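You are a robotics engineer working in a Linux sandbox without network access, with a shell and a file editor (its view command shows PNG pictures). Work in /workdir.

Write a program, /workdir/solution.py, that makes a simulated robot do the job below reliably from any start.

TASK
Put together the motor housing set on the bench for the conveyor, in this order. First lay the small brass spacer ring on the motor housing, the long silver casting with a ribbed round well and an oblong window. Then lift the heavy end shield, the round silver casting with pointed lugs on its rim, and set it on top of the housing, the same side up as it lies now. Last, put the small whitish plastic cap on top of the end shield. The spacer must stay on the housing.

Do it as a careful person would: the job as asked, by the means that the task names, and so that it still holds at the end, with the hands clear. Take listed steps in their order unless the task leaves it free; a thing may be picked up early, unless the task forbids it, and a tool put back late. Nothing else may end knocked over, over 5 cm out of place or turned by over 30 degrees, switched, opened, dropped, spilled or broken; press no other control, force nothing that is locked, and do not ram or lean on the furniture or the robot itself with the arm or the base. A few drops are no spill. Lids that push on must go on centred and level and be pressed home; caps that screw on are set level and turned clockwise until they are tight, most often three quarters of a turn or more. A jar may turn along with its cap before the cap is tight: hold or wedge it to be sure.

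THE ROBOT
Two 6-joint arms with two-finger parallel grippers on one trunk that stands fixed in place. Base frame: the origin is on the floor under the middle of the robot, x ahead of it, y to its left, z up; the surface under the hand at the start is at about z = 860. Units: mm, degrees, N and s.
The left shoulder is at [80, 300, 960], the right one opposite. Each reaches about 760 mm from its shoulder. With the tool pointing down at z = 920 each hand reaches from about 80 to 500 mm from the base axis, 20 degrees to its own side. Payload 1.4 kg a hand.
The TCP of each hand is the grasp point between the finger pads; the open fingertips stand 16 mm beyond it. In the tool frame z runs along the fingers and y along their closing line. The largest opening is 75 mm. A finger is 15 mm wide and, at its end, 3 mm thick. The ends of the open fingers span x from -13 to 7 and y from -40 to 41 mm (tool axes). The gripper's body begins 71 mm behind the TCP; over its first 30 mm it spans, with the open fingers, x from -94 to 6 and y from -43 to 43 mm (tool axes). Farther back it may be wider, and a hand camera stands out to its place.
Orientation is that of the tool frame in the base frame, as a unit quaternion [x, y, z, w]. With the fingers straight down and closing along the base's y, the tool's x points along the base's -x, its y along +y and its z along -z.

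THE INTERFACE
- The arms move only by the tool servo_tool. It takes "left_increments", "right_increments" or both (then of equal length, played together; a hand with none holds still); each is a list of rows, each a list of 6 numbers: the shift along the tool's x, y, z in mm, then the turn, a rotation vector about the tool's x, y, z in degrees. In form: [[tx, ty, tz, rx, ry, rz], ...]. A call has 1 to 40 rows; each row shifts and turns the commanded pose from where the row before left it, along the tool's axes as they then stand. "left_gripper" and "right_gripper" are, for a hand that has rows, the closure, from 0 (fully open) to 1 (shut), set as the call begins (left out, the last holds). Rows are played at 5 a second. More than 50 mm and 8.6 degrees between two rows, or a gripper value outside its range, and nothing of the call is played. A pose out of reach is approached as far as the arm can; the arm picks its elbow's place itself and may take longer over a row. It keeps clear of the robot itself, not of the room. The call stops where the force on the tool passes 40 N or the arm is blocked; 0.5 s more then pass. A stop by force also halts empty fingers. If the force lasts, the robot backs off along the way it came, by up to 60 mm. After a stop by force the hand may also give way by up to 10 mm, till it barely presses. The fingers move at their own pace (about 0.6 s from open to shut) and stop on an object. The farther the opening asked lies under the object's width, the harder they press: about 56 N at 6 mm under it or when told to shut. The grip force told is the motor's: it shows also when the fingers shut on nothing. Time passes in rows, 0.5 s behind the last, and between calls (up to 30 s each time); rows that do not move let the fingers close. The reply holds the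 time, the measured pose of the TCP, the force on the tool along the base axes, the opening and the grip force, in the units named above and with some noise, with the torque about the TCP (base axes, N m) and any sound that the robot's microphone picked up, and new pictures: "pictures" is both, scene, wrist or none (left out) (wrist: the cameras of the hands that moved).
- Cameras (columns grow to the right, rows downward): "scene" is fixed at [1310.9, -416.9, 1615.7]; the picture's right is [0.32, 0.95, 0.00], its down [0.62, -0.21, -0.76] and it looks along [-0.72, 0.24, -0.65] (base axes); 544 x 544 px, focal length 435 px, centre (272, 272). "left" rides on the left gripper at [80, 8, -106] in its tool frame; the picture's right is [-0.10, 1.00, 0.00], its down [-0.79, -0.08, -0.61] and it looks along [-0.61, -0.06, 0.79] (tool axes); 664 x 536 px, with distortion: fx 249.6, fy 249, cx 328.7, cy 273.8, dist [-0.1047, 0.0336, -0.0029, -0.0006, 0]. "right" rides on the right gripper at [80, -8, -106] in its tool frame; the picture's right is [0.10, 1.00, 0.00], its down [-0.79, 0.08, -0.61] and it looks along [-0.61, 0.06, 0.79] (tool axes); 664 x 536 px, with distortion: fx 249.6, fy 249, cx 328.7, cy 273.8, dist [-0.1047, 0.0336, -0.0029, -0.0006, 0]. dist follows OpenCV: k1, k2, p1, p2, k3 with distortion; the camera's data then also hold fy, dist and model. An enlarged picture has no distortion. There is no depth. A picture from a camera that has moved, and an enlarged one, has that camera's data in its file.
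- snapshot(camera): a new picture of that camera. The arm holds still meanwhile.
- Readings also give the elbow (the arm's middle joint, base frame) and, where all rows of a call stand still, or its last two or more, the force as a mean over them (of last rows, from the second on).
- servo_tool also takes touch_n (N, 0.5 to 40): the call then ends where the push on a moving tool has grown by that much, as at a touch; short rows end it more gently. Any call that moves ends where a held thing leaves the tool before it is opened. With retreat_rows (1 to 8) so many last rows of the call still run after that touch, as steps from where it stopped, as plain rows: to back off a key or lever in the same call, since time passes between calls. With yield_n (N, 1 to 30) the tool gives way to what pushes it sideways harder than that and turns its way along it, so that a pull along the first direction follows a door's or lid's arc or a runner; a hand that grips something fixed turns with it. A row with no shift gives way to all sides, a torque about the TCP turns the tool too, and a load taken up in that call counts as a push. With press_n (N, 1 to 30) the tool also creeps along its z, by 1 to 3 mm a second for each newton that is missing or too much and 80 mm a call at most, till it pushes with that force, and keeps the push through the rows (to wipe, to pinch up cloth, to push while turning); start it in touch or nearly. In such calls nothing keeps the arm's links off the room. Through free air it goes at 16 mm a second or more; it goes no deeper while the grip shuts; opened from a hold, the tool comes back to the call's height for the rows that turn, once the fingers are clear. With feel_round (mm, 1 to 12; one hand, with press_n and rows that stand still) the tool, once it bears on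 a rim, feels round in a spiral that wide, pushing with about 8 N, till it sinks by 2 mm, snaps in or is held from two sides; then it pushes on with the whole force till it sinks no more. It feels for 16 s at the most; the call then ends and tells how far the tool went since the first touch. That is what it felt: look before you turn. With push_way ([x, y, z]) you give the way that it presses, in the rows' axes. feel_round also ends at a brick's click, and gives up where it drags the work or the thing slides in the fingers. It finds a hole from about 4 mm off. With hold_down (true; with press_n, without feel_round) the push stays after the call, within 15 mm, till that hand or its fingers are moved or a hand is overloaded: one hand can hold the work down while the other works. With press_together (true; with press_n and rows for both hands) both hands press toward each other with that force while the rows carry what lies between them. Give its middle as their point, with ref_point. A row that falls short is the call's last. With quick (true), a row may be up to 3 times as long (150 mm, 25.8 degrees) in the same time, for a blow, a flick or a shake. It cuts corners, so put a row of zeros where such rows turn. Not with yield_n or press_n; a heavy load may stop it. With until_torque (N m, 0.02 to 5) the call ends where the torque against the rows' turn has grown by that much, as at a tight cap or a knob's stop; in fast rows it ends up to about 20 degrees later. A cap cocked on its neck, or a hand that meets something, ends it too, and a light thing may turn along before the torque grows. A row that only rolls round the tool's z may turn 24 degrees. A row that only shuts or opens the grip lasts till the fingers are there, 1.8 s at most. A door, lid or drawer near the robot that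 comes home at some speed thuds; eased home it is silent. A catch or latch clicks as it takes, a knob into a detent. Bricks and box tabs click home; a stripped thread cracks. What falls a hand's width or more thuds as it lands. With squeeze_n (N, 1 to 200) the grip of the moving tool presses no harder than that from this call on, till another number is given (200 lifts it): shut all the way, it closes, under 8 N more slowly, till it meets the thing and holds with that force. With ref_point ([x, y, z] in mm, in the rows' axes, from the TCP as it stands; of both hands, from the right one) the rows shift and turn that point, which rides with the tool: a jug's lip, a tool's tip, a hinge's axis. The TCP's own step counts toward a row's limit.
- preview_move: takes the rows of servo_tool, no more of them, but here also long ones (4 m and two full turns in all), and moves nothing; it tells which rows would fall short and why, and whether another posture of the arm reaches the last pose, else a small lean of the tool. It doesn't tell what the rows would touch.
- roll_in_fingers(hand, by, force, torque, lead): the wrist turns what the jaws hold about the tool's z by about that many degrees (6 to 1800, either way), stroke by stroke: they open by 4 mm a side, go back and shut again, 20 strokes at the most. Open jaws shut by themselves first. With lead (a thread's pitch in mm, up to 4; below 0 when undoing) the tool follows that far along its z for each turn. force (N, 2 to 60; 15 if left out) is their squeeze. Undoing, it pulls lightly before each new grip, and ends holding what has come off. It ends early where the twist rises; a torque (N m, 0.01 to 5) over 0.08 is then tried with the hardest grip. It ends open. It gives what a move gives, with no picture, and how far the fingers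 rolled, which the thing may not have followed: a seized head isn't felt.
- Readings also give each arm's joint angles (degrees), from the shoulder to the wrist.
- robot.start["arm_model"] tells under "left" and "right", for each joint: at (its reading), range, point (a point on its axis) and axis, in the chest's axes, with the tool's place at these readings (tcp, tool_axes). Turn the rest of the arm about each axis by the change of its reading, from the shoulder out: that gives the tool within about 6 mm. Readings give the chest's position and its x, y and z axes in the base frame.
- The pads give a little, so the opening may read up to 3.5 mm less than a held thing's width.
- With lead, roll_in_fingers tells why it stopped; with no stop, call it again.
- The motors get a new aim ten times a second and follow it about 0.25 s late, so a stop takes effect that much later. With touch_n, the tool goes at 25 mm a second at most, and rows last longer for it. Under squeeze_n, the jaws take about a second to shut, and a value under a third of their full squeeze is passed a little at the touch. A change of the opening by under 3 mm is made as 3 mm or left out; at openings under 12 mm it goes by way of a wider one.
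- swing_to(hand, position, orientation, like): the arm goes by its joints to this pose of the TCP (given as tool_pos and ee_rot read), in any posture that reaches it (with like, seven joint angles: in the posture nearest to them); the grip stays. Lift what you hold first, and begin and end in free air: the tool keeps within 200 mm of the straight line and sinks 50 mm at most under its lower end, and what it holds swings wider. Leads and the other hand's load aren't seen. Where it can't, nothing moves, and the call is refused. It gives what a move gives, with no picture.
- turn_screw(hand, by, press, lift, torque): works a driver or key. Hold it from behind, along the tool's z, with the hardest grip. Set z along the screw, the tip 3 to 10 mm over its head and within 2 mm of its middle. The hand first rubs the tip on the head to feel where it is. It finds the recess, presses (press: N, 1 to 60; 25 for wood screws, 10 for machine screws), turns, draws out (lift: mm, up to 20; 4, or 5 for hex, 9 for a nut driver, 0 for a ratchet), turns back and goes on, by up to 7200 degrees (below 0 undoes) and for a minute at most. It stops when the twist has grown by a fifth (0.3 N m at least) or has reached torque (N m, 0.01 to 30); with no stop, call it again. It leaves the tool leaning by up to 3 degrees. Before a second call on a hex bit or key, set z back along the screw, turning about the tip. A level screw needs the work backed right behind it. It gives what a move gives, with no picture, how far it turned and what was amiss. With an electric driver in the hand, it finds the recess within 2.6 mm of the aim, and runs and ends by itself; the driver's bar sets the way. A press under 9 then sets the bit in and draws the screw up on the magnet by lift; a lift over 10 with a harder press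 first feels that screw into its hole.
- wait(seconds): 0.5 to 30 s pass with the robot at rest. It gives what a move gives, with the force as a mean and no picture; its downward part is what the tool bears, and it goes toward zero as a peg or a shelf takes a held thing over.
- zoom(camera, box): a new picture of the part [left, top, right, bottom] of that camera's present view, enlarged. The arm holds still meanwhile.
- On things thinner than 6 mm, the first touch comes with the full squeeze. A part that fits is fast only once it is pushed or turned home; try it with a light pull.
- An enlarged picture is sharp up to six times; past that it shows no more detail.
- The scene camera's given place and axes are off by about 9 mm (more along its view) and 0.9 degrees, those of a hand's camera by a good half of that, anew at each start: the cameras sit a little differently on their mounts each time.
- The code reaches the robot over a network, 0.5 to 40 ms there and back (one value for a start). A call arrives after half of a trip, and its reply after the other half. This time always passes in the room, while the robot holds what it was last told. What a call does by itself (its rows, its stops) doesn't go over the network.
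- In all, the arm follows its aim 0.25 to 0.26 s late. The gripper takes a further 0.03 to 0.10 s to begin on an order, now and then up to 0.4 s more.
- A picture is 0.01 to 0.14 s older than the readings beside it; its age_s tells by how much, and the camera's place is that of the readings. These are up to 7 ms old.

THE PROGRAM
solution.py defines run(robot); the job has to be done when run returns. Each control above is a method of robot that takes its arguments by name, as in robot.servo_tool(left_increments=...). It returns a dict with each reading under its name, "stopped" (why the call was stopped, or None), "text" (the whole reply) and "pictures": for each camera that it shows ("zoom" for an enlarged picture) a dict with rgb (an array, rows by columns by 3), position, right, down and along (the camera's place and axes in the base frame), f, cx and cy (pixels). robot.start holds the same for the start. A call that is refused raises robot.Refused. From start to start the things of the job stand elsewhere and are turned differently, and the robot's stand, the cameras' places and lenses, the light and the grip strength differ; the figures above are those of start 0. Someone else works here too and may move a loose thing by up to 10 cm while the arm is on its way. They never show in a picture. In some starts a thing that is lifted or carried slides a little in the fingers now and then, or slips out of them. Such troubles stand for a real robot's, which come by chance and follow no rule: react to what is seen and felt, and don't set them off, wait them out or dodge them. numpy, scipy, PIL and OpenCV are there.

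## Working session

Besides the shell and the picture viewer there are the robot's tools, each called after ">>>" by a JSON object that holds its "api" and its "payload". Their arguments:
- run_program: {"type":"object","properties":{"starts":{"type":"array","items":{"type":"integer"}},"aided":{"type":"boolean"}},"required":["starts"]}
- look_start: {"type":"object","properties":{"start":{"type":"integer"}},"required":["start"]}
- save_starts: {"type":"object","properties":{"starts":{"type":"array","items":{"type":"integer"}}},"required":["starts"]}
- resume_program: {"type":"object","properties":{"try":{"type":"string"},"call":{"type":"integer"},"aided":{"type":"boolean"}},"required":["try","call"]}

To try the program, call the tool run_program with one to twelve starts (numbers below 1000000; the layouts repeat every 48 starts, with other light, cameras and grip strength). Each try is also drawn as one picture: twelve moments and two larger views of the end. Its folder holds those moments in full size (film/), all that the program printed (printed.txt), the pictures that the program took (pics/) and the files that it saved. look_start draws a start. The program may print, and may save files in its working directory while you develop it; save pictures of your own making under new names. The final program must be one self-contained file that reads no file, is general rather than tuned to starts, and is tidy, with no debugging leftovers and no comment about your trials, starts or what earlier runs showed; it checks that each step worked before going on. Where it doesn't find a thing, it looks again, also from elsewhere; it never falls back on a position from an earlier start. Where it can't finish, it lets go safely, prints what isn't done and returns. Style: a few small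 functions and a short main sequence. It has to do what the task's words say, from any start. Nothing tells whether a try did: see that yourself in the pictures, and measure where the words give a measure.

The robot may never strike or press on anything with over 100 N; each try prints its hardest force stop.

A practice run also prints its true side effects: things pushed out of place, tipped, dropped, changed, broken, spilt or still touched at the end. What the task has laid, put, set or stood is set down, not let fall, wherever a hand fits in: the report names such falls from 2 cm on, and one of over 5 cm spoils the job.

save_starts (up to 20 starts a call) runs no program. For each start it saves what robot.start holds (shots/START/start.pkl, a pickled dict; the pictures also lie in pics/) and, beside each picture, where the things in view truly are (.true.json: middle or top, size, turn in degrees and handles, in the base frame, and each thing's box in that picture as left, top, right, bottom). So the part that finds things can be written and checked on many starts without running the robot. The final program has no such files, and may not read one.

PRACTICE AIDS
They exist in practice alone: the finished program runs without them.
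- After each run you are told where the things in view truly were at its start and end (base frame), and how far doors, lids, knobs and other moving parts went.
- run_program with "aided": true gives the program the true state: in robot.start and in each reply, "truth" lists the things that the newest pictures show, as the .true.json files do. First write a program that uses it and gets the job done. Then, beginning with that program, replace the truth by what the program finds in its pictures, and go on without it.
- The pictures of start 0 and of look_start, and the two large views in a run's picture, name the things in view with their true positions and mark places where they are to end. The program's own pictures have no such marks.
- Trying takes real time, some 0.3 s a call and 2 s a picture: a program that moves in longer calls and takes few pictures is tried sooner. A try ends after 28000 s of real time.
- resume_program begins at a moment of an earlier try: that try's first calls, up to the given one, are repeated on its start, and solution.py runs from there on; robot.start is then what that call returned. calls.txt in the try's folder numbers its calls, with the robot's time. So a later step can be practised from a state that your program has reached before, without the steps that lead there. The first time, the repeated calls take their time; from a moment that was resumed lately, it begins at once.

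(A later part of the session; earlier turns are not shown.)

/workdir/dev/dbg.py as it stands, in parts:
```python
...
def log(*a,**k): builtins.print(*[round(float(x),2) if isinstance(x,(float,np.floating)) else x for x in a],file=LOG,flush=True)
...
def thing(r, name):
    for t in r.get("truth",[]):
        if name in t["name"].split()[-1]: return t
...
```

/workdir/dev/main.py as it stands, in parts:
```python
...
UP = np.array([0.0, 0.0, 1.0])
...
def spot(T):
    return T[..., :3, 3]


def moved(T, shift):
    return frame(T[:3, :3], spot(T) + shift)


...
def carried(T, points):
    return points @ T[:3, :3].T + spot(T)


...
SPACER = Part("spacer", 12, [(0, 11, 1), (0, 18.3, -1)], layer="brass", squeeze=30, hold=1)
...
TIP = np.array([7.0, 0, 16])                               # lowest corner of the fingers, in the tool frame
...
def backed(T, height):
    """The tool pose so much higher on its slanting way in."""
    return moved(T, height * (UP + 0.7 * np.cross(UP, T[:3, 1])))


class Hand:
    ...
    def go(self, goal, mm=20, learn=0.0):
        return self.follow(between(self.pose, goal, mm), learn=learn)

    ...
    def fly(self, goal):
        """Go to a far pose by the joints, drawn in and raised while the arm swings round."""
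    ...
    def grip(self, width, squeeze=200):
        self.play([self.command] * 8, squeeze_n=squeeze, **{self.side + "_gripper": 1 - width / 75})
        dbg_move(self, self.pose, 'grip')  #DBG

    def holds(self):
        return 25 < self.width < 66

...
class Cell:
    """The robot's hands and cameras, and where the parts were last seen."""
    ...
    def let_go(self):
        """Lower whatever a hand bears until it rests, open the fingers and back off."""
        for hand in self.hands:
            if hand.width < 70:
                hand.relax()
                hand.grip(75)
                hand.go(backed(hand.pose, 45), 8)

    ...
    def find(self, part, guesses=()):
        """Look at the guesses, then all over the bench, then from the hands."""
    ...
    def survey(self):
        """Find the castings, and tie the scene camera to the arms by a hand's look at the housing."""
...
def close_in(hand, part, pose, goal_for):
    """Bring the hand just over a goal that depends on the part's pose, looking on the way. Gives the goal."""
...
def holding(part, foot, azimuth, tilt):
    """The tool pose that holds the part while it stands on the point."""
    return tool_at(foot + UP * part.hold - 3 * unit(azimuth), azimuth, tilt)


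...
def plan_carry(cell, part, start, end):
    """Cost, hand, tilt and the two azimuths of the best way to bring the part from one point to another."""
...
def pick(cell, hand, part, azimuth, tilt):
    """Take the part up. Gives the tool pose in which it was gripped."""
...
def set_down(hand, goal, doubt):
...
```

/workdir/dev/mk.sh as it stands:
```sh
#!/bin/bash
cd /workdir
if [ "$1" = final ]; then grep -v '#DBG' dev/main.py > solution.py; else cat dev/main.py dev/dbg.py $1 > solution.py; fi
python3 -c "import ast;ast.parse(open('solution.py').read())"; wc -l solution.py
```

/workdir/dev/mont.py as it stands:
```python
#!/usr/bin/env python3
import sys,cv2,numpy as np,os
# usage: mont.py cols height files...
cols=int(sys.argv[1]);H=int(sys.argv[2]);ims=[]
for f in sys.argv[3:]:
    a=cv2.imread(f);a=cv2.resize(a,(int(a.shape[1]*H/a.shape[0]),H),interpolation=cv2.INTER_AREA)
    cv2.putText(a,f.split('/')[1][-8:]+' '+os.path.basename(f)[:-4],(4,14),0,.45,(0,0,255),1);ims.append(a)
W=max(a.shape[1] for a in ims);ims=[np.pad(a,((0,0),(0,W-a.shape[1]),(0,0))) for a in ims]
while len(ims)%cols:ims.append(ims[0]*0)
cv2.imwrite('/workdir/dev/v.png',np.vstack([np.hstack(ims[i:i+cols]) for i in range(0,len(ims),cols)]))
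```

```bash
cd /workdir; cat > dev/x5.py <<'E'
def run(robot):
    cell = Cell(robot); cell.survey(); guesses=[]
    for trial in range(6):
        pose=cell.find(SPACER,guesses); guesses=[pose]; start=spot(pose)-UP*12
        cost, hand, tilt, az, _ = plan_carry(cell, SPACER, start, start)
        try: grasp=pick(cell,hand,SPACER,az,tilt)
        except Trouble as t: log('RES',t); cell.let_go(); continue
        out=[]
        for k in range(3):
            for T in (backed(grasp,120),backed(grasp,30)):
                ok=hand.go(T,10)
                if not ok: out.append(hand.reply['stopped'][:60]); break
            if not ok: break
            t=thing(robot.snapshot(camera='scene'),'spacer')
            out.append((hand.width, None if t is None else (carried(inv(hand.pose),np.array(t['centre'])).round().tolist(),t['tilt'])))
        log('RES',trial,out)
        if hand.holds(): set_down(hand,grasp,3)
        cell.let_go()
E
dev/mk.sh dev/x5.py
```

```text
895 solution.py
```

>>> {"api": "run_program", "payload": {"starts": [21,13,47,2], "aided": true}}

```text
start 21: the program ran to its end; ended at 282 s after 201 calls; force stops 0; side effects: none; picture: runs/033_start21/film.png
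truly, at the start (base frame, mm): twelve millimetre brass spacer middle [561.0, 162.0, 866.0], turned -6.0 degrees; motor housing middle [557.0, -29.0, 899.0], turned 0.0 degrees; end shield middle [621.0, -436.0, 884.0], turned 71.0 degrees; blanking cap middle [635.0, 257.0, 870.0], turned -98.0 degrees; kitchen scale tare button middle [654.0, 545.0, 879.0], slid to -0.0 (shut 0.0, open 2.0); ball bearing middle [828.0, 319.0, 872.0], turned -90.0 degrees; ball bearing middle [828.0, 224.0, 872.0], turned -70.0 degrees
truly, at the end (base frame, mm): twelve millimetre brass spacer middle [590.0, 191.0, 866.0], turned -12.0 degrees; motor housing middle [557.0, -29.0, 899.0], turned 0.0 degrees; end shield middle [621.0, -436.0, 884.0], turned 71.0 degrees; blanking cap middle [635.0, 257.0, 870.0], turned -98.0 degrees; ball bearing middle [828.0, 224.0, 872.0], turned -70.0 degrees; ball bearing middle [828.0, 319.0, 872.0], turned -90.0 degrees; bearing tray middle [870.0, 271.0, 877.0], turned -90.0 degrees; kitchen scale tare button middle [654.0, 545.0, 879.0], slid to -0.0 (shut 0.0, open 2.0); ball bearing middle [911.0, 319.0, 872.0], turned -50.0 degrees; kitchen scale middle [740.0, 600.0, 869.0], turned -90.0 degrees
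truly, parts that move: kitchen scale tare button slides from 0 (shut) to 2 (open) mm: -0 at the start, -0 to -0 on the way, -0 at the end

start 13: the program ran to its end; ended at 284 s after 194 calls; force stops 0; side effects: none; picture: runs/033_start13/film.png
truly, at the start (base frame, mm): twelve millimetre brass spacer middle [538.0, 296.0, 866.0], turned 79.0 degrees; motor housing middle [519.0, 80.0, 899.0], turned 0.0 degrees; end shield middle [513.0, -350.0, 884.0], turned -144.0 degrees; blanking cap middle [616.0, 294.0, 870.0], turned -120.0 degrees; kitchen scale middle [740.0, 650.0, 869.0], turned -90.0 degrees
truly, at the end (base frame, mm): twelve millimetre brass spacer middle [486.0, 288.0, 866.0], turned 76.0 degrees; motor housing middle [519.0, 80.0, 899.0], turned 0.0 degrees; end shield middle [513.0, -350.0, 884.0], turned -144.0 degrees; blanking cap middle [616.0, 294.0, 870.0], turned -120.0 degrees; ball bearing middle [790.0, 333.0, 872.0], turned -70.0 degrees; ball bearing middle [790.0, 428.0, 872.0], turned -90.0 degrees; kitchen scale tare button middle [654.0, 595.0, 879.0], slid to -0.0 (shut 0.0, open 2.0); bearing tray middle [832.0, 380.0, 877.0], turned -90.0 degrees; ball bearing middle [873.0, 428.0, 872.0], turned -50.0 degrees
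truly, parts that move: kitchen scale tare button slides from 0 (shut) to 2 (open) mm: -0 at the start, -0 to -0 on the way, -0 at the end

start 47: the program ran to its end; ended at 237 s after 170 calls; force stops 0; side effects: none; picture: runs/033_start47/film.png
truly, at the start (base frame, mm): twelve millimetre brass spacer middle [389.0, 252.0, 866.0], turned -175.0 degrees; motor housing middle [507.0, -53.0, 899.0], turned 177.0 degrees; end shield middle [514.0, -460.0, 884.0], turned 14.0 degrees; blanking cap middle [614.0, 263.0, 870.0], turned -71.0 degrees; kitchen scale tare button middle [604.0, 495.0, 879.0], slid to -0.0 (shut 0.0, open 2.0); ball bearing middle [709.0, 328.0, 872.0], turned -90.0 degrees; ball bearing middle [709.0, 233.0, 872.0], turned -70.0 degrees; bearing tray middle [751.0, 280.0, 877.0], turned -90.0 degrees
truly, at the end (base frame, mm): twelve millimetre brass spacer middle [396.0, 268.0, 866.0], turned -174.0 degrees; motor housing middle [507.0, -53.0, 899.0], turned 177.0 degrees; end shield middle [514.0, -460.0, 884.0], turned 14.0 degrees; blanking cap middle [614.0, 263.0, 870.0], turned -71.0 degrees; kitchen scale tare button middle [604.0, 495.0, 879.0], slid to -0.0 (shut 0.0, open 2.0); ball bearing middle [709.0, 233.0, 872.0], turned -70.0 degrees; ball bearing middle [709.0, 328.0, 872.0], turned -90.0 degrees; bearing tray middle [751.0, 280.0, 877.0], turned -90.0 degrees; kitchen scale middle [690.0, 550.0, 869.0], turned -90.0 degrees; ball bearing middle [792.0, 328.0, 872.0], turned -50.0 degrees
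truly, parts that move: kitchen scale tare button slides from 0 (shut) to 2 (open) mm: -0 at the start, -0 to -0 on the way, -0 at the end

start 2: the program ran to its end; ended at 267 s after 185 calls; force stops 0; side effects: none; picture: runs/033_start2/film.png
truly, at the start (base frame, mm): twelve millimetre brass spacer middle [527.0, 199.0, 866.0], turned -117.0 degrees; motor housing middle [557.0, -100.0, 899.0], turned 0.0 degrees; end shield middle [548.0, -503.0, 884.0], turned 1.0 degrees; blanking cap middle [646.0, 262.0, 870.0], turned -91.0 degrees; kitchen scale tare button middle [654.0, 495.0, 879.0], slid to -0.0 (shut 0.0, open 2.0); kitchen scale middle [740.0, 550.0, 869.0], turned -90.0 degrees; ball bearing middle [828.0, 248.0, 872.0], turned -90.0 degrees
truly, at the end (base frame, mm): twelve millimetre brass spacer middle [485.0, 215.0, 866.0], turned -114.0 degrees; motor housing middle [557.0, -100.0, 899.0], turned 0.0 degrees; end shield middle [548.0, -503.0, 884.0], turned 1.0 degrees; blanking cap middle [646.0, 262.0, 870.0], turned -91.0 degrees; kitchen scale tare button middle [654.0, 495.0, 879.0], slid to -0.0 (shut 0.0, open 2.0); ball bearing middle [828.0, 248.0, 872.0], turned -90.0 degrees; ball bearing middle [828.0, 153.0, 872.0], turned -70.0 degrees; bearing tray middle [870.0, 200.0, 877.0], turned -90.0 degrees; kitchen scale middle [740.0, 550.0, 869.0], turned -90.0 degrees
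truly, parts that move: kitchen scale tare button slides from 0 (shut) to 2 (open) mm: -0 at the start, -0 to -0 on the way, -0 at the end
```

```bash
cd /workdir; for n in 21 13 47 2; do echo == $n; grep -E "^RES" runs/033_start$n/log.txt | cut -c1-190; done
```

```text
== 21
RES the spacer is not where it was
RES 1 [(36.9, ([8.0, -1.0, 14.0], 2)), (36.9, ([8.0, -1.0, 14.0], 2)), (36.9, ([8.0, -1.0, 14.0], 2))]
RES 2 [(36.5, ([6.0, -1.0, 12.0], 2)), (36.5, ([6.0, -1.0, 13.0], 2)), (36.1, ([6.0, -1.0, 13.0], 2))]
RES 3 ['stopped in row 10 (left hand): the held thing left the tool;']
RES 4 [(37.2, ([7.0, -1.0, 11.0], 2)), (37.2, ([7.0, -1.0, 10.0], 1)), (37.2, ([7.0, -0.0, 11.0], 1))]
RES 5 [(36.9, ([7.0, -1.0, 10.0], 1)), (36.9, ([8.0, -1.0, 10.0], 2)), (36.9, ([7.0, -1.0, 10.0], 1))]
== 13
RES 0 [(36.7, ([10.0, 1.0, 11.0], 1)), (36.5, ([11.0, 0.0, 13.0], 2)), (36.5, ([11.0, 1.0, 15.0], 5))]
RES 1 [(36.7, ([11.0, 0.0, 10.0], 1)), (36.7, ([12.0, -1.0, 10.0], 1)), (36.7, ([12.0, 0.0, 10.0], 1))]
RES the fingers missed the spacer
RES 3 [(36.5, ([13.0, 0.0, 12.0], 1)), (36.2, ([14.0, 0.0, 15.0], 2)), (36.2, ([14.0, 1.0, 15.0], 2))]
RES 4 ['stopped in row 4 (left hand): the held thing left the tool; ']
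RES 5 [(36.5, ([11.0, 1.0, 12.0], 1)), (36.5, ([11.0, 1.0, 12.0], 1)), (36.5, ([11.0, 1.0, 14.0], 3))]
== 47
RES 0 [(36.4, ([3.0, 2.0, 12.0], 0)), (36.4, ([3.0, 2.0, 12.0], 1)), (36.0, ([6.0, 3.0, 12.0], 3))]
RES the fingers missed the spacer
RES 2 [(36.0, ([7.0, 3.0, 10.0], 1)), (35.7, ([10.0, 2.0, 10.0], 3)), (35.7, ([10.0, 2.0, 11.0], 3))]
RES the spacer is not where it was
RES the fingers missed the spacer
RES the fingers missed the spacer
== 2
RES the fingers missed the spacer
RES the fingers missed the spacer
RES 2 [(36.7, ([4.0, 0.0, 10.0], 1)), (36.7, ([4.0, 1.0, 11.0], 1)), (36.7, ([4.0, 0.0, 10.0], 1))]
RES 3 [(36.7, ([5.0, 1.0, 10.0], 1)), (36.7, ([6.0, 1.0, 10.0], 1)), (36.6, ([8.0, -0.0, 17.0], 5))]
RES the fingers missed the spacer
RES 5 [(36.6, ([6.0, -1.0, 10.0], 1)), (36.6, ([7.0, 0.0, 9.0], 1)), (36.6, ([7.0, 0.0, 9.0], 1))]
```

```bash
cd /workdir; for n in 2 47; do echo == $n; grep -B7 -E "^RES the fingers" runs/033_start$n/log.txt | sed -E 's/ +/ /g; s/rot \[[^]]*\]//; s/dq \[[^]]*\]//; s/ff \[[^]]*\]//' | cut -c1-200 | head -36; done; grep -B5 "not where" runs/033_start21/log.txt runs/033_start47/log.txt | grep -E "LOC|RES" | cut -c1-220
```

```text
== 2
 t=28.8 l goal [498.6 206.1 915.2] err [ 0.4 0.7 -1. ]   lag 3  F [-9.2, 1.4, -1.5] w 75.0 g 0.1 
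 LOC spacer from [389. 246. 974.] at [527.7 200.1 871.1] d [-1.1 1.6 2.4] lean 1.94 yaw 0.01 score 0.95 hub 0.95 [0.95, 0.14, 0.19, 0.17, 0.26]
 t=31.9 l goal [505.7 205.6 905.6] err [-0.2 0.7 -0.8]   lag 3  F [-5.5, 0.2, -0.9] w 75.0 g 0.0 
 t=34.2 l grip goal [506.2 206.5 904.8] err [0. 0. 0.]   lag 3  F [-3.6, 0.3, 0.1] w 62.1 g 0.1 
 t=36.0 l goal [524.7 200.9 877.6] err [-1.6 0.4 0.8]   lag 5  F [-4.4, 2.2, -0.5] w 62.1 g 0.1 
 t=39.1 l grip goal [524.9 200.7 878.4] err [0. 0. 0.]   lag 3  F [-4.6, 0.3, 0.3] w 36.6 g 27.5 
 t=41.4 l goal [504.3 206. 907.6] err [-0.9 1.7 -2.3]   lag 0  F [-2.9, -0.3, 0.1] w 13.3 g 0.0 STOP stopped in row 5 (left hand): the held thing left the tool; the commanded pose is now the measured 
RES the fingers missed the spacer
--
 t=60.2 l goal [477.4 211.8 914.8] err [-0.7 -1. -1. ]   lag 4  F [0.5, -1.3, -0.4] w 75.0 g 0.0 
 LOC spacer from [367. 251. 974.] at [506.9 206. 870.5] d [-0.7 1.8 2.2] lean 2.14 yaw 0.01 score 0.94 hub 0.94 [0.94, 0.07, 0.3, 0.1, 0.14]
 t=63.3 l goal [484.8 211.5 905. ] err [-0. -0.2 0.9]   lag 6  F [-1.5, 0.0, -1.5] w 75.0 g 0.2 
 t=65.6 l grip goal [486. 211.5 906.2] err [0. 0. 0.]   lag 5  F [-4.4, 0.6, -0.1] w 61.9 g 0.1 
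 t=67.3 l goal [503.8 206.8 877. ] err [-1. 1. 0.8]   lag 6  F [-4.7, 1.1, 0.9] w 61.9 g 0.1 
 t=70.5 l grip goal [505.1 207.6 877.8] err [0. 0. 0.]   lag 4  F [-4.6, 1.3, 0.2] w 36.7 g 28.1 
 t=72.9 l goal [483.5 211.8 907. ] err [ 0.6 0.2 -3.4]   lag 0  F [-4.3, -0.5, 0.0] w 0.0 g 21.6 STOP stopped in row 5 (left hand): the held thing left the tool; the commanded pose is now the measured
RES the fingers missed the spacer
--
 t=195.4 l goal [474.1 219.3 915.2] err [ 1. -1.2 0.1]   lag 2  F [-7.5, 0.4, -2.0] w 74.5 g 0.1 
 LOC spacer from [365. 256. 976.] at [504.2 211.4 869.7] d [-0.2 -0.7 0.9] lean 1.78 yaw 0.01 score 0.94 hub 0.94 [0.94, 0.17, 0.09, 0.14, 0.29]
 t=198.5 l goal [482.1 216.7 904.1] err [0.2 0.6 0.7]   lag 2  F [-4.0, 0.2, 0.1] w 74.5 g 0.1 
 t=200.8 l grip goal [484.3 216.6 905.3] err [0. 0. 0.]   lag 1  F [-0.2, -0.2, 1.2] w 62.6 g 0.0 
 t=202.6 l goal [501.1 212.1 876.1] err [-1.3 -0. 0.8]   lag 4  F [-4.6, 1.6, -0.9] w 62.6 g 0.0 
 t=205.7 l grip goal [501.9 211.6 876.8] err [0. 0. 0.]   lag 2  F [-1.3, 0.4, -0.4] w 36.7 g 28.0 
 t=207.2 l goal [480.7 217. 906.1] err [-2.3 1.1 -2.8]   lag 0  F [-0.1, -0.3, -1.2] w 17.9 g 0.0 STOP stopped in row 5 (left hand): the held thing left the tool; the commanded pose is now the measure
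RES the fingers missed the spacer
== 47
 t=86.2 l goal [361.9 251.2 918.6] err [ 0.9 -0.5 -1.7]   lag 3  F [0.4, -1.6, 1.1] w 74.9 g 0.2 
 LOC spacer from [251. 281. 983.] at [390.4 249.2 872.3] d [-2.1 3.2 0.2] lean 1.7 yaw 0.0 score 0.99 hub 0.99 [0.99, 0.08, 0.13, 0.32]
 t=89.3 l goal [368. 253. 906.8] err [-0.4 0.4 0.2]   lag 3  F [-0.1, -0.2, 1.7] w 74.9 g 0.1 
 t=91.6 l grip goal [367.4 253.4 906.5] err [0. 0. 0.]   lag 2  F [-0.6, -0.3, 2.0] w 61.9 g 0.0 
 t=93.4 l goal [387.3 249.8 878.8] err [ 0.2 -0.5 0. ]   lag 2  F [-4.9, 1.0, 0.1] w 61.9 g 0.1 
 t=96.5 l grip goal [389.8 248.1 878.8] err [0. 0. 0.]   lag 2  F [-3.3, 1.2, -0.4] w 36.0 g 29.1 
 t=98.3 l goal [366.6 253.2 908.8] err [-1.2 0.3 1.1]   lag 0  F [0.5, -0.6, -0.8] w 18.5 g 0.1 STOP stopped in row 5 (left hand): the held thing left the tool; the commanded pose is now the measured 
RES the fingers missed the spacer
--
 LOC spacer from [283. 294. 985.] at [426.4 268.2 872.5] d [-2.7 1.3 0.9] lean 1.53 yaw 0.02 score 0.98 hub 0.98 [0.98, 0.13, 0.12, 0.08, 0.27]
 t=188.3 l goal [403.8 270.4 907. ] err [2. 0.2 1.7]   lag 5  F [-0.9, -0.5, 2.0] w 74.9 g 0.0 
 t=189.0 l goal [403.8 270.4 907. ] err [1.1 0.1 0.6]   lag 1  F [0.4, -1.3, 1.3] w 74.9 g 0.1 
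 t=191.4 l grip goal [404.2 270.7 906.5] err [0. 0. 0.]   lag 1  F [3.3, -0.3, -0.1] w 61.9 g 0.1 
 t=193.1 l goal [423.3 268.5 879. ] err [-1.1 -1.2 -0.5]   lag 5  F [-4.2, 1.1, 0.8] w 61.9 g 0.0 
 t=196.1 l grip goal [424.7 267.2 878.3] err [0. 0. 0.]   lag 3  F [-2.7, 0.3, -0.1] w 36.8 g 29.3 
 t=198.0 l goal [402.4 270.6 909. ] err [-0.6 -0.2 -0.7]   lag 0  F [0.2, -2.1, -1.3] w 8.0 g 0.0 STOP stopped in row 5 (left hand): the held thing left the tool; the commanded pose is now the measure
RES the fingers missed the spacer
--
 t=217.3 l goal [385.3 265.8 917.9] err [-1.4 -1.2 -0.5]   lag 4  F [2.1, -0.2, 0.4] w 74.5 g 0.0 
 LOC spacer from [271. 289. 984.] at [414.9 265.3 871.8] d [-1.3 3. 0.4] lean 1.72 yaw 0.01 score 0.98 hub 0.98 [0.98, 0.18, 0.22, 0.1, -0.05]
 t=220.4 l goal [392.3 267.8 906.3] err [ 1.1 -0.4 1.2]   lag 5  F [-1.4, -0.9, 3.3] w 74.5 g 0.1 
 t=222.8 l grip goal [393. 267.6 907. ] err [0. 0. 0.]   lag 4  F [0.2, 0.0, 1.1] w 61.6 g 0.0 
 t=224.5 l goal [411.8 265.6 878.3] err [-1.5 0.3 0.2]   lag 5  F [-4.5, 0.6, -0.6] w 61.6 g 0.1 
 t=227.5 l grip goal [414. 265.2 879.3] err [0. 0. 0.]   lag 2  F [-2.3, -0.2, 0.0] w 36.0 g 29.8 
 t=229.9 l goal [390.9 267.9 908.3] err [-1.4 -0.8 -0.3]   lag 0  F [-0.4, 0.3, -0.3] w 0.0 g 38.6 STOP stopped in row 5 (left hand): the held thing left the tool; the commanded pose is now the measur
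RES the fingers missed the spacer
runs/033_start21/log.txt- LOC spacer from [429. 310. 985.] at [561.3 157.5 871. ] d [  2.4 -12.1  -1. ] lean 4.51 yaw 0.01 score 0.55 hub 0.55 [0.55, 0.2, 0.18]
runs/033_start21/log.txt- LOC spacer from [454. 277. 938.] at [561.3 157.5 871. ] d [0. 0. 0.] lean 4.51 yaw 0.01 score 0 hub 0.02 []
runs/033_start21/log.txt:RES the spacer is not where it was
runs/033_start47/log.txt- LOC spacer from [ 192.  291. 1028.] at [368.3 251.7 871. ] d [ 3.2  2.3 -1. ] lean 2.3 yaw 0.02 score 0.97 hub 0.97 [0.97]
runs/033_start47/log.txt- LOC spacer from [226. 288. 984.] at [368.3 251.7 871. ] d [0. 0. 0.] lean 2.3 yaw 0.02 score 0 hub -0.01 []
runs/033_start47/log.txt:RES the spacer is not where it was
```

```bash
cd /workdir; cat > dev/x6.py <<'E'
def run(robot):
    cell = Cell(robot); cell.survey(); guesses=[]
    def rel(hand):
        t=thing(robot.snapshot(camera=hand.side),'spacer')
        return None if t is None else (np.array(t['centre'])-carried(hand.pose,TIP)).round().tolist()+[t['tilt']]
    for trial in range(8):
        pose=cell.find(SPACER,guesses) if not guesses or lost else pose; guesses=[pose]; start=spot(pose)-UP*12
        cost, hand, tilt, az, _ = plan_carry(cell, SPACER, start, start)
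        gf=lambda pose: holding(SPACER, spot(pose) - UP * 12, az, tilt)
        hand.fly(backed(gf(pose), 100)); lost=True
        try: grasp = close_in(hand, SPACER, pose, gf)
        except Trouble as t: log('RES',t); continue
        press=(0,10)[trial%2]
        hand.grip(62); hand.go(moved(grasp,-UP*press), 6); hand.grip(0, 30); z=hand.pose[2,3]-grasp[2,3]
        out=[rel(hand)]
        for T in [backed(grasp,h) for h in (10,20,30,60,120,60,30)]:
            ok=hand.go(T,8)
            if not ok: out.append(hand.reply['stopped'][:17]); break
            out.append(rel(hand)[2:])
        log('RES',trial,'tilt',tilt,'press',press,'z',z,out)
        if hand.holds(): set_down(hand,grasp,3); lost=False
        cell.let_go()
E
dev/mk.sh dev/x6.py
```

```text
899 solution.py
```

>>> {"api": "run_program", "payload": {"starts": [47,2,0], "aided": true}}

```text
start 47: the program ran to its end; ended at 332 s after 296 calls; force stops 0; side effects: none; picture: runs/034_start47/film.png
truly, at the start (base frame, mm): twelve millimetre brass spacer middle [389.0, 252.0, 866.0], turned -175.0 degrees; motor housing middle [507.0, -53.0, 899.0], turned 177.0 degrees; end shield middle [514.0, -460.0, 884.0], turned 14.0 degrees; blanking cap middle [614.0, 263.0, 870.0], turned -71.0 degrees; kitchen scale tare button middle [604.0, 495.0, 879.0], slid to -0.0 (shut 0.0, open 2.0); ball bearing middle [709.0, 328.0, 872.0], turned -90.0 degrees; ball bearing middle [709.0, 233.0, 872.0], turned -70.0 degrees; bearing tray middle [751.0, 280.0, 877.0], turned -90.0 degrees
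truly, at the end (base frame, mm): twelve millimetre brass spacer middle [345.0, 255.0, 866.0], turned -176.0 degrees; motor housing middle [507.0, -53.0, 899.0], turned 177.0 degrees; end shield middle [514.0, -460.0, 884.0], turned 14.0 degrees; blanking cap middle [614.0, 263.0, 870.0], turned -71.0 degrees; kitchen scale tare button middle [604.0, 495.0, 879.0], slid to -0.0 (shut 0.0, open 2.0); ball bearing middle [709.0, 233.0, 872.0], turned -70.0 degrees; ball bearing middle [709.0, 328.0, 872.0], turned -90.0 degrees; bearing tray middle [751.0, 280.0, 877.0], turned -90.0 degrees
truly, parts that move: kitchen scale tare button slides from 0 (shut) to 2 (open) mm: -0 at the start, -0 to -0 on the way, -0 at the end

start 2: the program ran to its end; ended at 325 s after 293 calls; force stops 0; side effects: none; picture: runs/034_start2/film.png
truly, at the start (base frame, mm): twelve millimetre brass spacer middle [527.0, 199.0, 866.0], turned -117.0 degrees; motor housing middle [557.0, -100.0, 899.0], turned 0.0 degrees; end shield middle [548.0, -503.0, 884.0], turned 1.0 degrees; blanking cap middle [646.0, 262.0, 870.0], turned -91.0 degrees; kitchen scale tare button middle [654.0, 495.0, 879.0], slid to -0.0 (shut 0.0, open 2.0); kitchen scale middle [740.0, 550.0, 869.0], turned -90.0 degrees; ball bearing middle [828.0, 248.0, 872.0], turned -90.0 degrees
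truly, at the end (base frame, mm): twelve millimetre brass spacer middle [546.0, 147.0, 866.0], turned -121.0 degrees; motor housing middle [557.0, -100.0, 899.0], turned 0.0 degrees; end shield middle [548.0, -503.0, 884.0], turned 1.0 degrees; blanking cap middle [646.0, 262.0, 870.0], turned -91.0 degrees; ball bearing middle [828.0, 153.0, 872.0], turned -70.0 degrees; ball bearing middle [828.0, 248.0, 872.0], turned -90.0 degrees; bearing tray middle [870.0, 200.0, 877.0], turned -90.0 degrees; kitchen scale tare button middle [654.0, 495.0, 879.0], slid to -0.0 (shut 0.0, open 2.0); ball bearing middle [911.0, 248.0, 872.0], turned -50.0 degrees
truly, parts that move: kitchen scale tare button slides from 0 (shut) to 2 (open) mm: -0 at the start, -0 to -0 on the way, -0 at the end

start 0: the program ran to its end; ended at 344 s after 308 calls; force stops 0; side effects: none; picture: runs/034_start0/film.png
truly, at the start (base frame, mm): twelve millimetre brass spacer middle [433.0, 222.0, 866.0], turned -121.0 degrees; motor housing middle [545.0, -20.0, 899.0], turned 0.0 degrees; end shield middle [578.0, -438.0, 884.0], turned 51.0 degrees; blanking cap middle [666.0, 290.0, 870.0], turned -146.0 degrees; kitchen scale tare button middle [604.0, 495.0, 879.0], slid to -0.0 (shut 0.0, open 2.0); kitchen scale middle [690.0, 550.0, 869.0], turned -90.0 degrees; ball bearing middle [816.0, 328.0, 872.0], turned -90.0 degrees; ball bearing middle [816.0, 233.0, 872.0], turned -70.0 degrees
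truly, at the end (base frame, mm): twelve millimetre brass spacer middle [434.0, 239.0, 866.0], turned -113.0 degrees; motor housing middle [545.0, -20.0, 899.0], turned 0.0 degrees; end shield middle [578.0, -438.0, 884.0], turned 51.0 degrees; blanking cap middle [666.0, 290.0, 870.0], turned -146.0 degrees; kitchen scale tare button middle [604.0, 495.0, 879.0], slid to -0.0 (shut 0.0, open 2.0); ball bearing middle [816.0, 233.0, 872.0], turned -70.0 degrees; kitchen scale middle [690.0, 550.0, 869.0], turned -90.0 degrees; ball bearing middle [816.0, 328.0, 872.0], turned -90.0 degrees
truly, parts that move: kitchen scale tare button slides from 0 (shut) to 2 (open) mm: -0 at the start, -0 to -0 on the way, -0 at the end
```

```bash
cd /workdir; for n in 47 2 0; do echo == $n; grep -E "^RES" runs/034_start$n/log.txt | sed 's/\.0//g' | cut -c1-190; done
```

```text
== 47
RES 0 tilt 24 press 0 z -0.79 [[1, 2, 5, 0], [5, 0], [5, 1], [5, 1], [4, 1], [4, 2], [4, 2], [4, 3]]
RES 1 tilt 24 press 10 z -0.88 [[2, 0, 7, 0], [6, 2], [6, 2], [5, 2], [5, 4], [4, 4], [5, 4], [5, 4]]
RES 2 tilt 24 press 0 z 0.49 [[-1, 2, 5, 0], [5, 1], [4, 1], [5, 1], [5, 1], [4, 1], [4, 1], [5, 1]]
RES 3 tilt 24 press 10 z -1.55 [[6, 0, 6, 0], [6, 2], [5, 2], [6, 2], [5, 2], [5, 2], [6, 2], [5, 2]]
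RES 4 tilt 24 press 0 z 0.25 [[-1, 1, 5, 0], [4, 1], [4, 1], [4, 1], 'stopped in row 4 ']
RES 5 tilt 24 press 10 z -23 [[2, 0, 6, 0], [6, 2], 'stopped in row 2 ']
RES 6 tilt 24 press 0 z -0.11 [[0, 3, 5, 0], [5, 1], [5, 0], [5, 1], [5, 0], [4, 0], [5, 1], [5, 1]]
RES 7 tilt 24 press 10 z -1.4 [[4, -0, 6, 0], [5, 2], [5, 2], [5, 1], [4, 2], [4, 2], [5, 2], [5, 3]]
== 2
RES the spacer is not where it was
RES 1 tilt 24 press 10 z -0.21 [[2, -0, 7, 0], [7, 2], [6, 2], [6, 3], [4, 2], [4, 2], [4, 2], [4, 2]]
RES 2 tilt 24 press 0 z 0.65 [[-3, 3, 7, 0], [6, 2], [6, 2], [6, 2], [6, 2], [6, 2], [7, 2], [7, 1]]
RES 3 tilt 24 press 10 z -0.29 [[-4, 1, 7, 0], [6, 2], [4, 1], [4, 1], [4, 1], [4, 1], [5, 1], [5, 2]]
RES 4 tilt 24 press 0 z 2.55 [[-2, 2, 4, 0], [3, 2], [4, 2], [4, 2], [4, 2], [4, 1], [5, 1], [5, 1]]
RES 5 tilt 24 press 10 z 07 [[-4, 1, 7, 0], [6, 3], [5, 3], [7, 3], [6, 3], [6, 3], [4, 3], [3, 2]]
RES 6 tilt 24 press 0 z 2.87 [[-4, 1, 4, 0], [3, 1], [3, 1], [3, 2], [4, 2], [3, 2], [4, 2], [4, 1]]
RES 7 tilt 24 press 10 z -0.27 [[-5, 1, 7, 0], [6, 3], [6, 3], [6, 4], [7, 3], [7, 2], [7, 2], [7, 2]]
== 0
RES 0 tilt 24 press 0 z 0.67 [[-1, 2, 3, 0], [2, 1], [3, 1], [3, 1], [3, 0], [3, 1], [3, 1], [3, 1]]
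RES 1 tilt 24 press 10 z -1.57 [[4, -0, 6, 0], [4, 1], [5, 1], [5, 1], [5, 1], [5, 1], [5, 1], [5, 1]]
RES 2 tilt 24 press 0 z -0.26 [[-1, 0, 4, 0], [4, 1], [4, 1], [4, 0], [5, 1], [5, 1], [5, 1], [4, 1]]
RES 3 tilt 24 press 10 z -1.52 [[3, 1, 6, 0], [5, 2], [5, 2], [4, 2], [5, 1], [5, 1], [5, 2], [6, 2]]
RES 4 tilt 24 press 0 z 1.97 [[-3, 2, 2, 0], [2, 1], [2, 1], [2, 1], [3, 1], [3, 1], [3, 1], [2, 1]]
RES 5 tilt 24 press 10 z -1.65 [[4, 2, 6, 0], [5, 1], [5, 1], [4, 1], [5, 1], [5, 1], [5, 1], [5, 1]]
RES 6 tilt 24 press 0 z -0.33 [[-2, 0, 5, 0], [4, 1], [4, 1], [4, 0], [4, 0], [4, 1], [5, 1], [4, 1]]
RES 7 tilt 24 press 10 z -1.79 [[3, -1, 6, 0], [5, 1], [5, 1], [5, 1], [5, 1], [5, 1], [5, 1], [5, 2]]
```

```bash
cd /workdir; python3 dev/mont.py 2 536 runs/031_start33/pics/{026,029}_right.png 2>&1 | tail -1
```

```text
(no output)
```

View /workdir/dev/v.png

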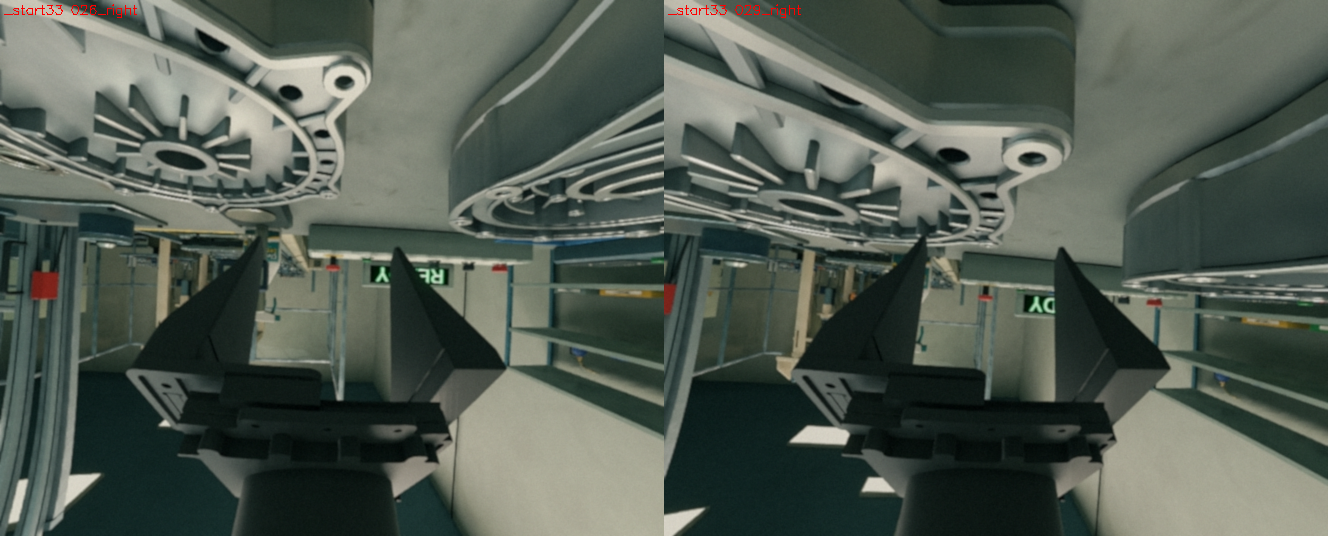

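```bash
cd /workdir; grep -B6 "not where" runs/034_start2/log.txt | grep -E "LOC|RES" | cut -c1-220; ls runs/033_start21/pics/*.png | head -22 | tr '\n' ' '; echo; ls runs/034_start2/pics/*.png | head -22 | tr '\n' ' '; echo; grep -n -B6 "not where" runs/033_start47/log.txt | cut -c1-100; grep -n "zoom\|snap" runs/033_start47/calls.txt | tr '\n' ';' | cut -c1-1500
```

```text
 LOC spacer from [ 344.  241. 1025.] at [529.4 197.9 869.1] d [14.8 11.3 -2.9] lean 1.42 yaw 0.0 score 0.92 hub 0.92 [0.92, 0.18, 0.23]
 LOC spacer from [389. 246. 976.] at [529.4 197.9 869.1] d [0. 0. 0.] lean 1.42 yaw 0.0 score 0 hub -0.02 []
RES the spacer is not where it was
runs/033_start21/pics/000_left.png runs/033_start21/pics/000_right.png runs/033_start21/pics/000_scene.png runs/033_start21/pics/006_zoom.png runs/033_start21/pics/010_zoom.png runs/033_start21/pics/012_right.png runs/033_start21/pics/015_zoom.png runs/033_start21/pics/016_zoom.png runs/033_start21/pics/017_zoom.png runs/033_start21/pics/018_zoom.png runs/033_start21/pics/023_zoom.png runs/033_start21/pics/025_left.png runs/033_start21/pics/027_zoom.png runs/033_start21/pics/032_left.png runs/033_start21/pics/034_zoom.png runs/033_start21/pics/038_zoom.png runs/033_start21/pics/039_zoom.png runs/033_start21/pics/040_zoom.png runs/033_start21/pics/047_left.png runs/033_start21/pics/049_zoom.png runs/033_start21/pics/054_left.png runs/033_start21/pics/056_zoom.png 
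runs/034_start2/pics/000_left.png runs/034_start2/pics/000_right.png runs/034_start2/pics/000_scene.png runs/034_start2/pics/006_zoom.png runs/034_start2/pics/010_zoom.png runs/034_start2/pics/012_right.png runs/034_start2/pics/015_zoom.png runs/034_start2/pics/016_zoom.png runs/034_start2/pics/017_zoom.png runs/034_start2/pics/024_zoom.png runs/034_start2/pics/026_left.png runs/034_start2/pics/029_zoom.png runs/034_start2/pics/033_left.png runs/034_start2/pics/035_zoom.png runs/034_start2/pics/039_zoom.png runs/034_start2/pics/040_zoom.png runs/034_start2/pics/041_zoom.png runs/034_start2/pics/042_zoom.png runs/034_start2/pics/043_zoom.png runs/034_start2/pics/044_zoom.png runs/034_start2/pics/049_left.png runs/034_start2/pics/051_zoom.png 
85- LOC spacer from [1190. -570. 1532.] at [345.  269.4 855.9] d [-24.9  21.7 -16.1] lean 0.3 yaw 0.
86-  t=164.7 l  goal [ 258.4  267.1 1028.5] err [-1.3 -0.2  3.3] rot [-0.2 -0.7  0.1] ff [0. 0. 0.] 
87-  t=166.2 l  goal [303.3 259.7 963.5] err [ 0.1  1.  -1.7] rot [ 0.1  0.5 -0.1] ff [0. 0. 0.] lag
88- LOC spacer from [ 192.  291. 1028.] at [368.3 251.7 871. ] d [ 3.2  2.3 -1. ] lean 2.3 yaw 0.02 
89-  t=169.7 l  goal [337.6 256.8 917.5] err [0.7 0.4 1. ] rot [ 0.   0.  -0.1] ff [0. 0. 0.] lag 5 
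90- LOC spacer from [226. 288. 984.] at [368.3 251.7 871. ] d [0. 0. 0.] lean 2.3 yaw 0.02 score 0 h
91:RES the spacer is not where it was
5:5 8.3 s zoom;8:8 14.9 s zoom;10:10 16.0 s snapshot;12:12 21.4 s zoom;13:13 22.8 s zoom;14:14 23.9 s zoom;18:18 28.7 s zoom;20:20 29.9 s snapshot;22:22 30.9 s zoom;26:26 34.2 s snapshot;28:28 35.3 s zoom;36:36 50.8 s snapshot;39:39 56.5 s snapshot;42:42 62.3 s snapshot;51:51 78.1 s zoom;56:56 83.8 s snapshot;58:58 84.9 s zoom;61:61 87.3 s snapshot;63:63 88.4 s zoom;74:74 109.0 s zoom;78:78 114.1 s snapshot;80:80 115.2 s zoom;83:83 117.6 s snapshot;85:85 118.7 s zoom;93:93 134.0 s snapshot;96:96 140.0 s snapshot;99:99 145.9 s snapshot;108:108 162.4 s zoom;112:112 167.3 s snapshot;114:114 168.4 s zoom;117:117 170.8 s snapshot;119:119 171.9 s zoom;122:122 176.2 s zoom;123:123 176.4 s zoom;129:129 182.5 s snapshot;131:131 183.6 s zoom;134:134 186.3 s snapshot;136:136 187.3 s zoom;148:148 208.2 s zoom;154:154 214.2 s snapshot;156:156 215.3 s zoom;160:160 218.4 s snapshot;162:162 219.5 s zoom;
```

```bash
cd /workdir; python3 dev/mont.py 4 330 runs/033_start21/pics/{025_left,027_zoom,032_left,034_zoom}.png runs/034_start2/pics/{026_left,029_zoom,033_left,035_zoom}.png 2>&1 | tail -1
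```

```text
(no output)
```

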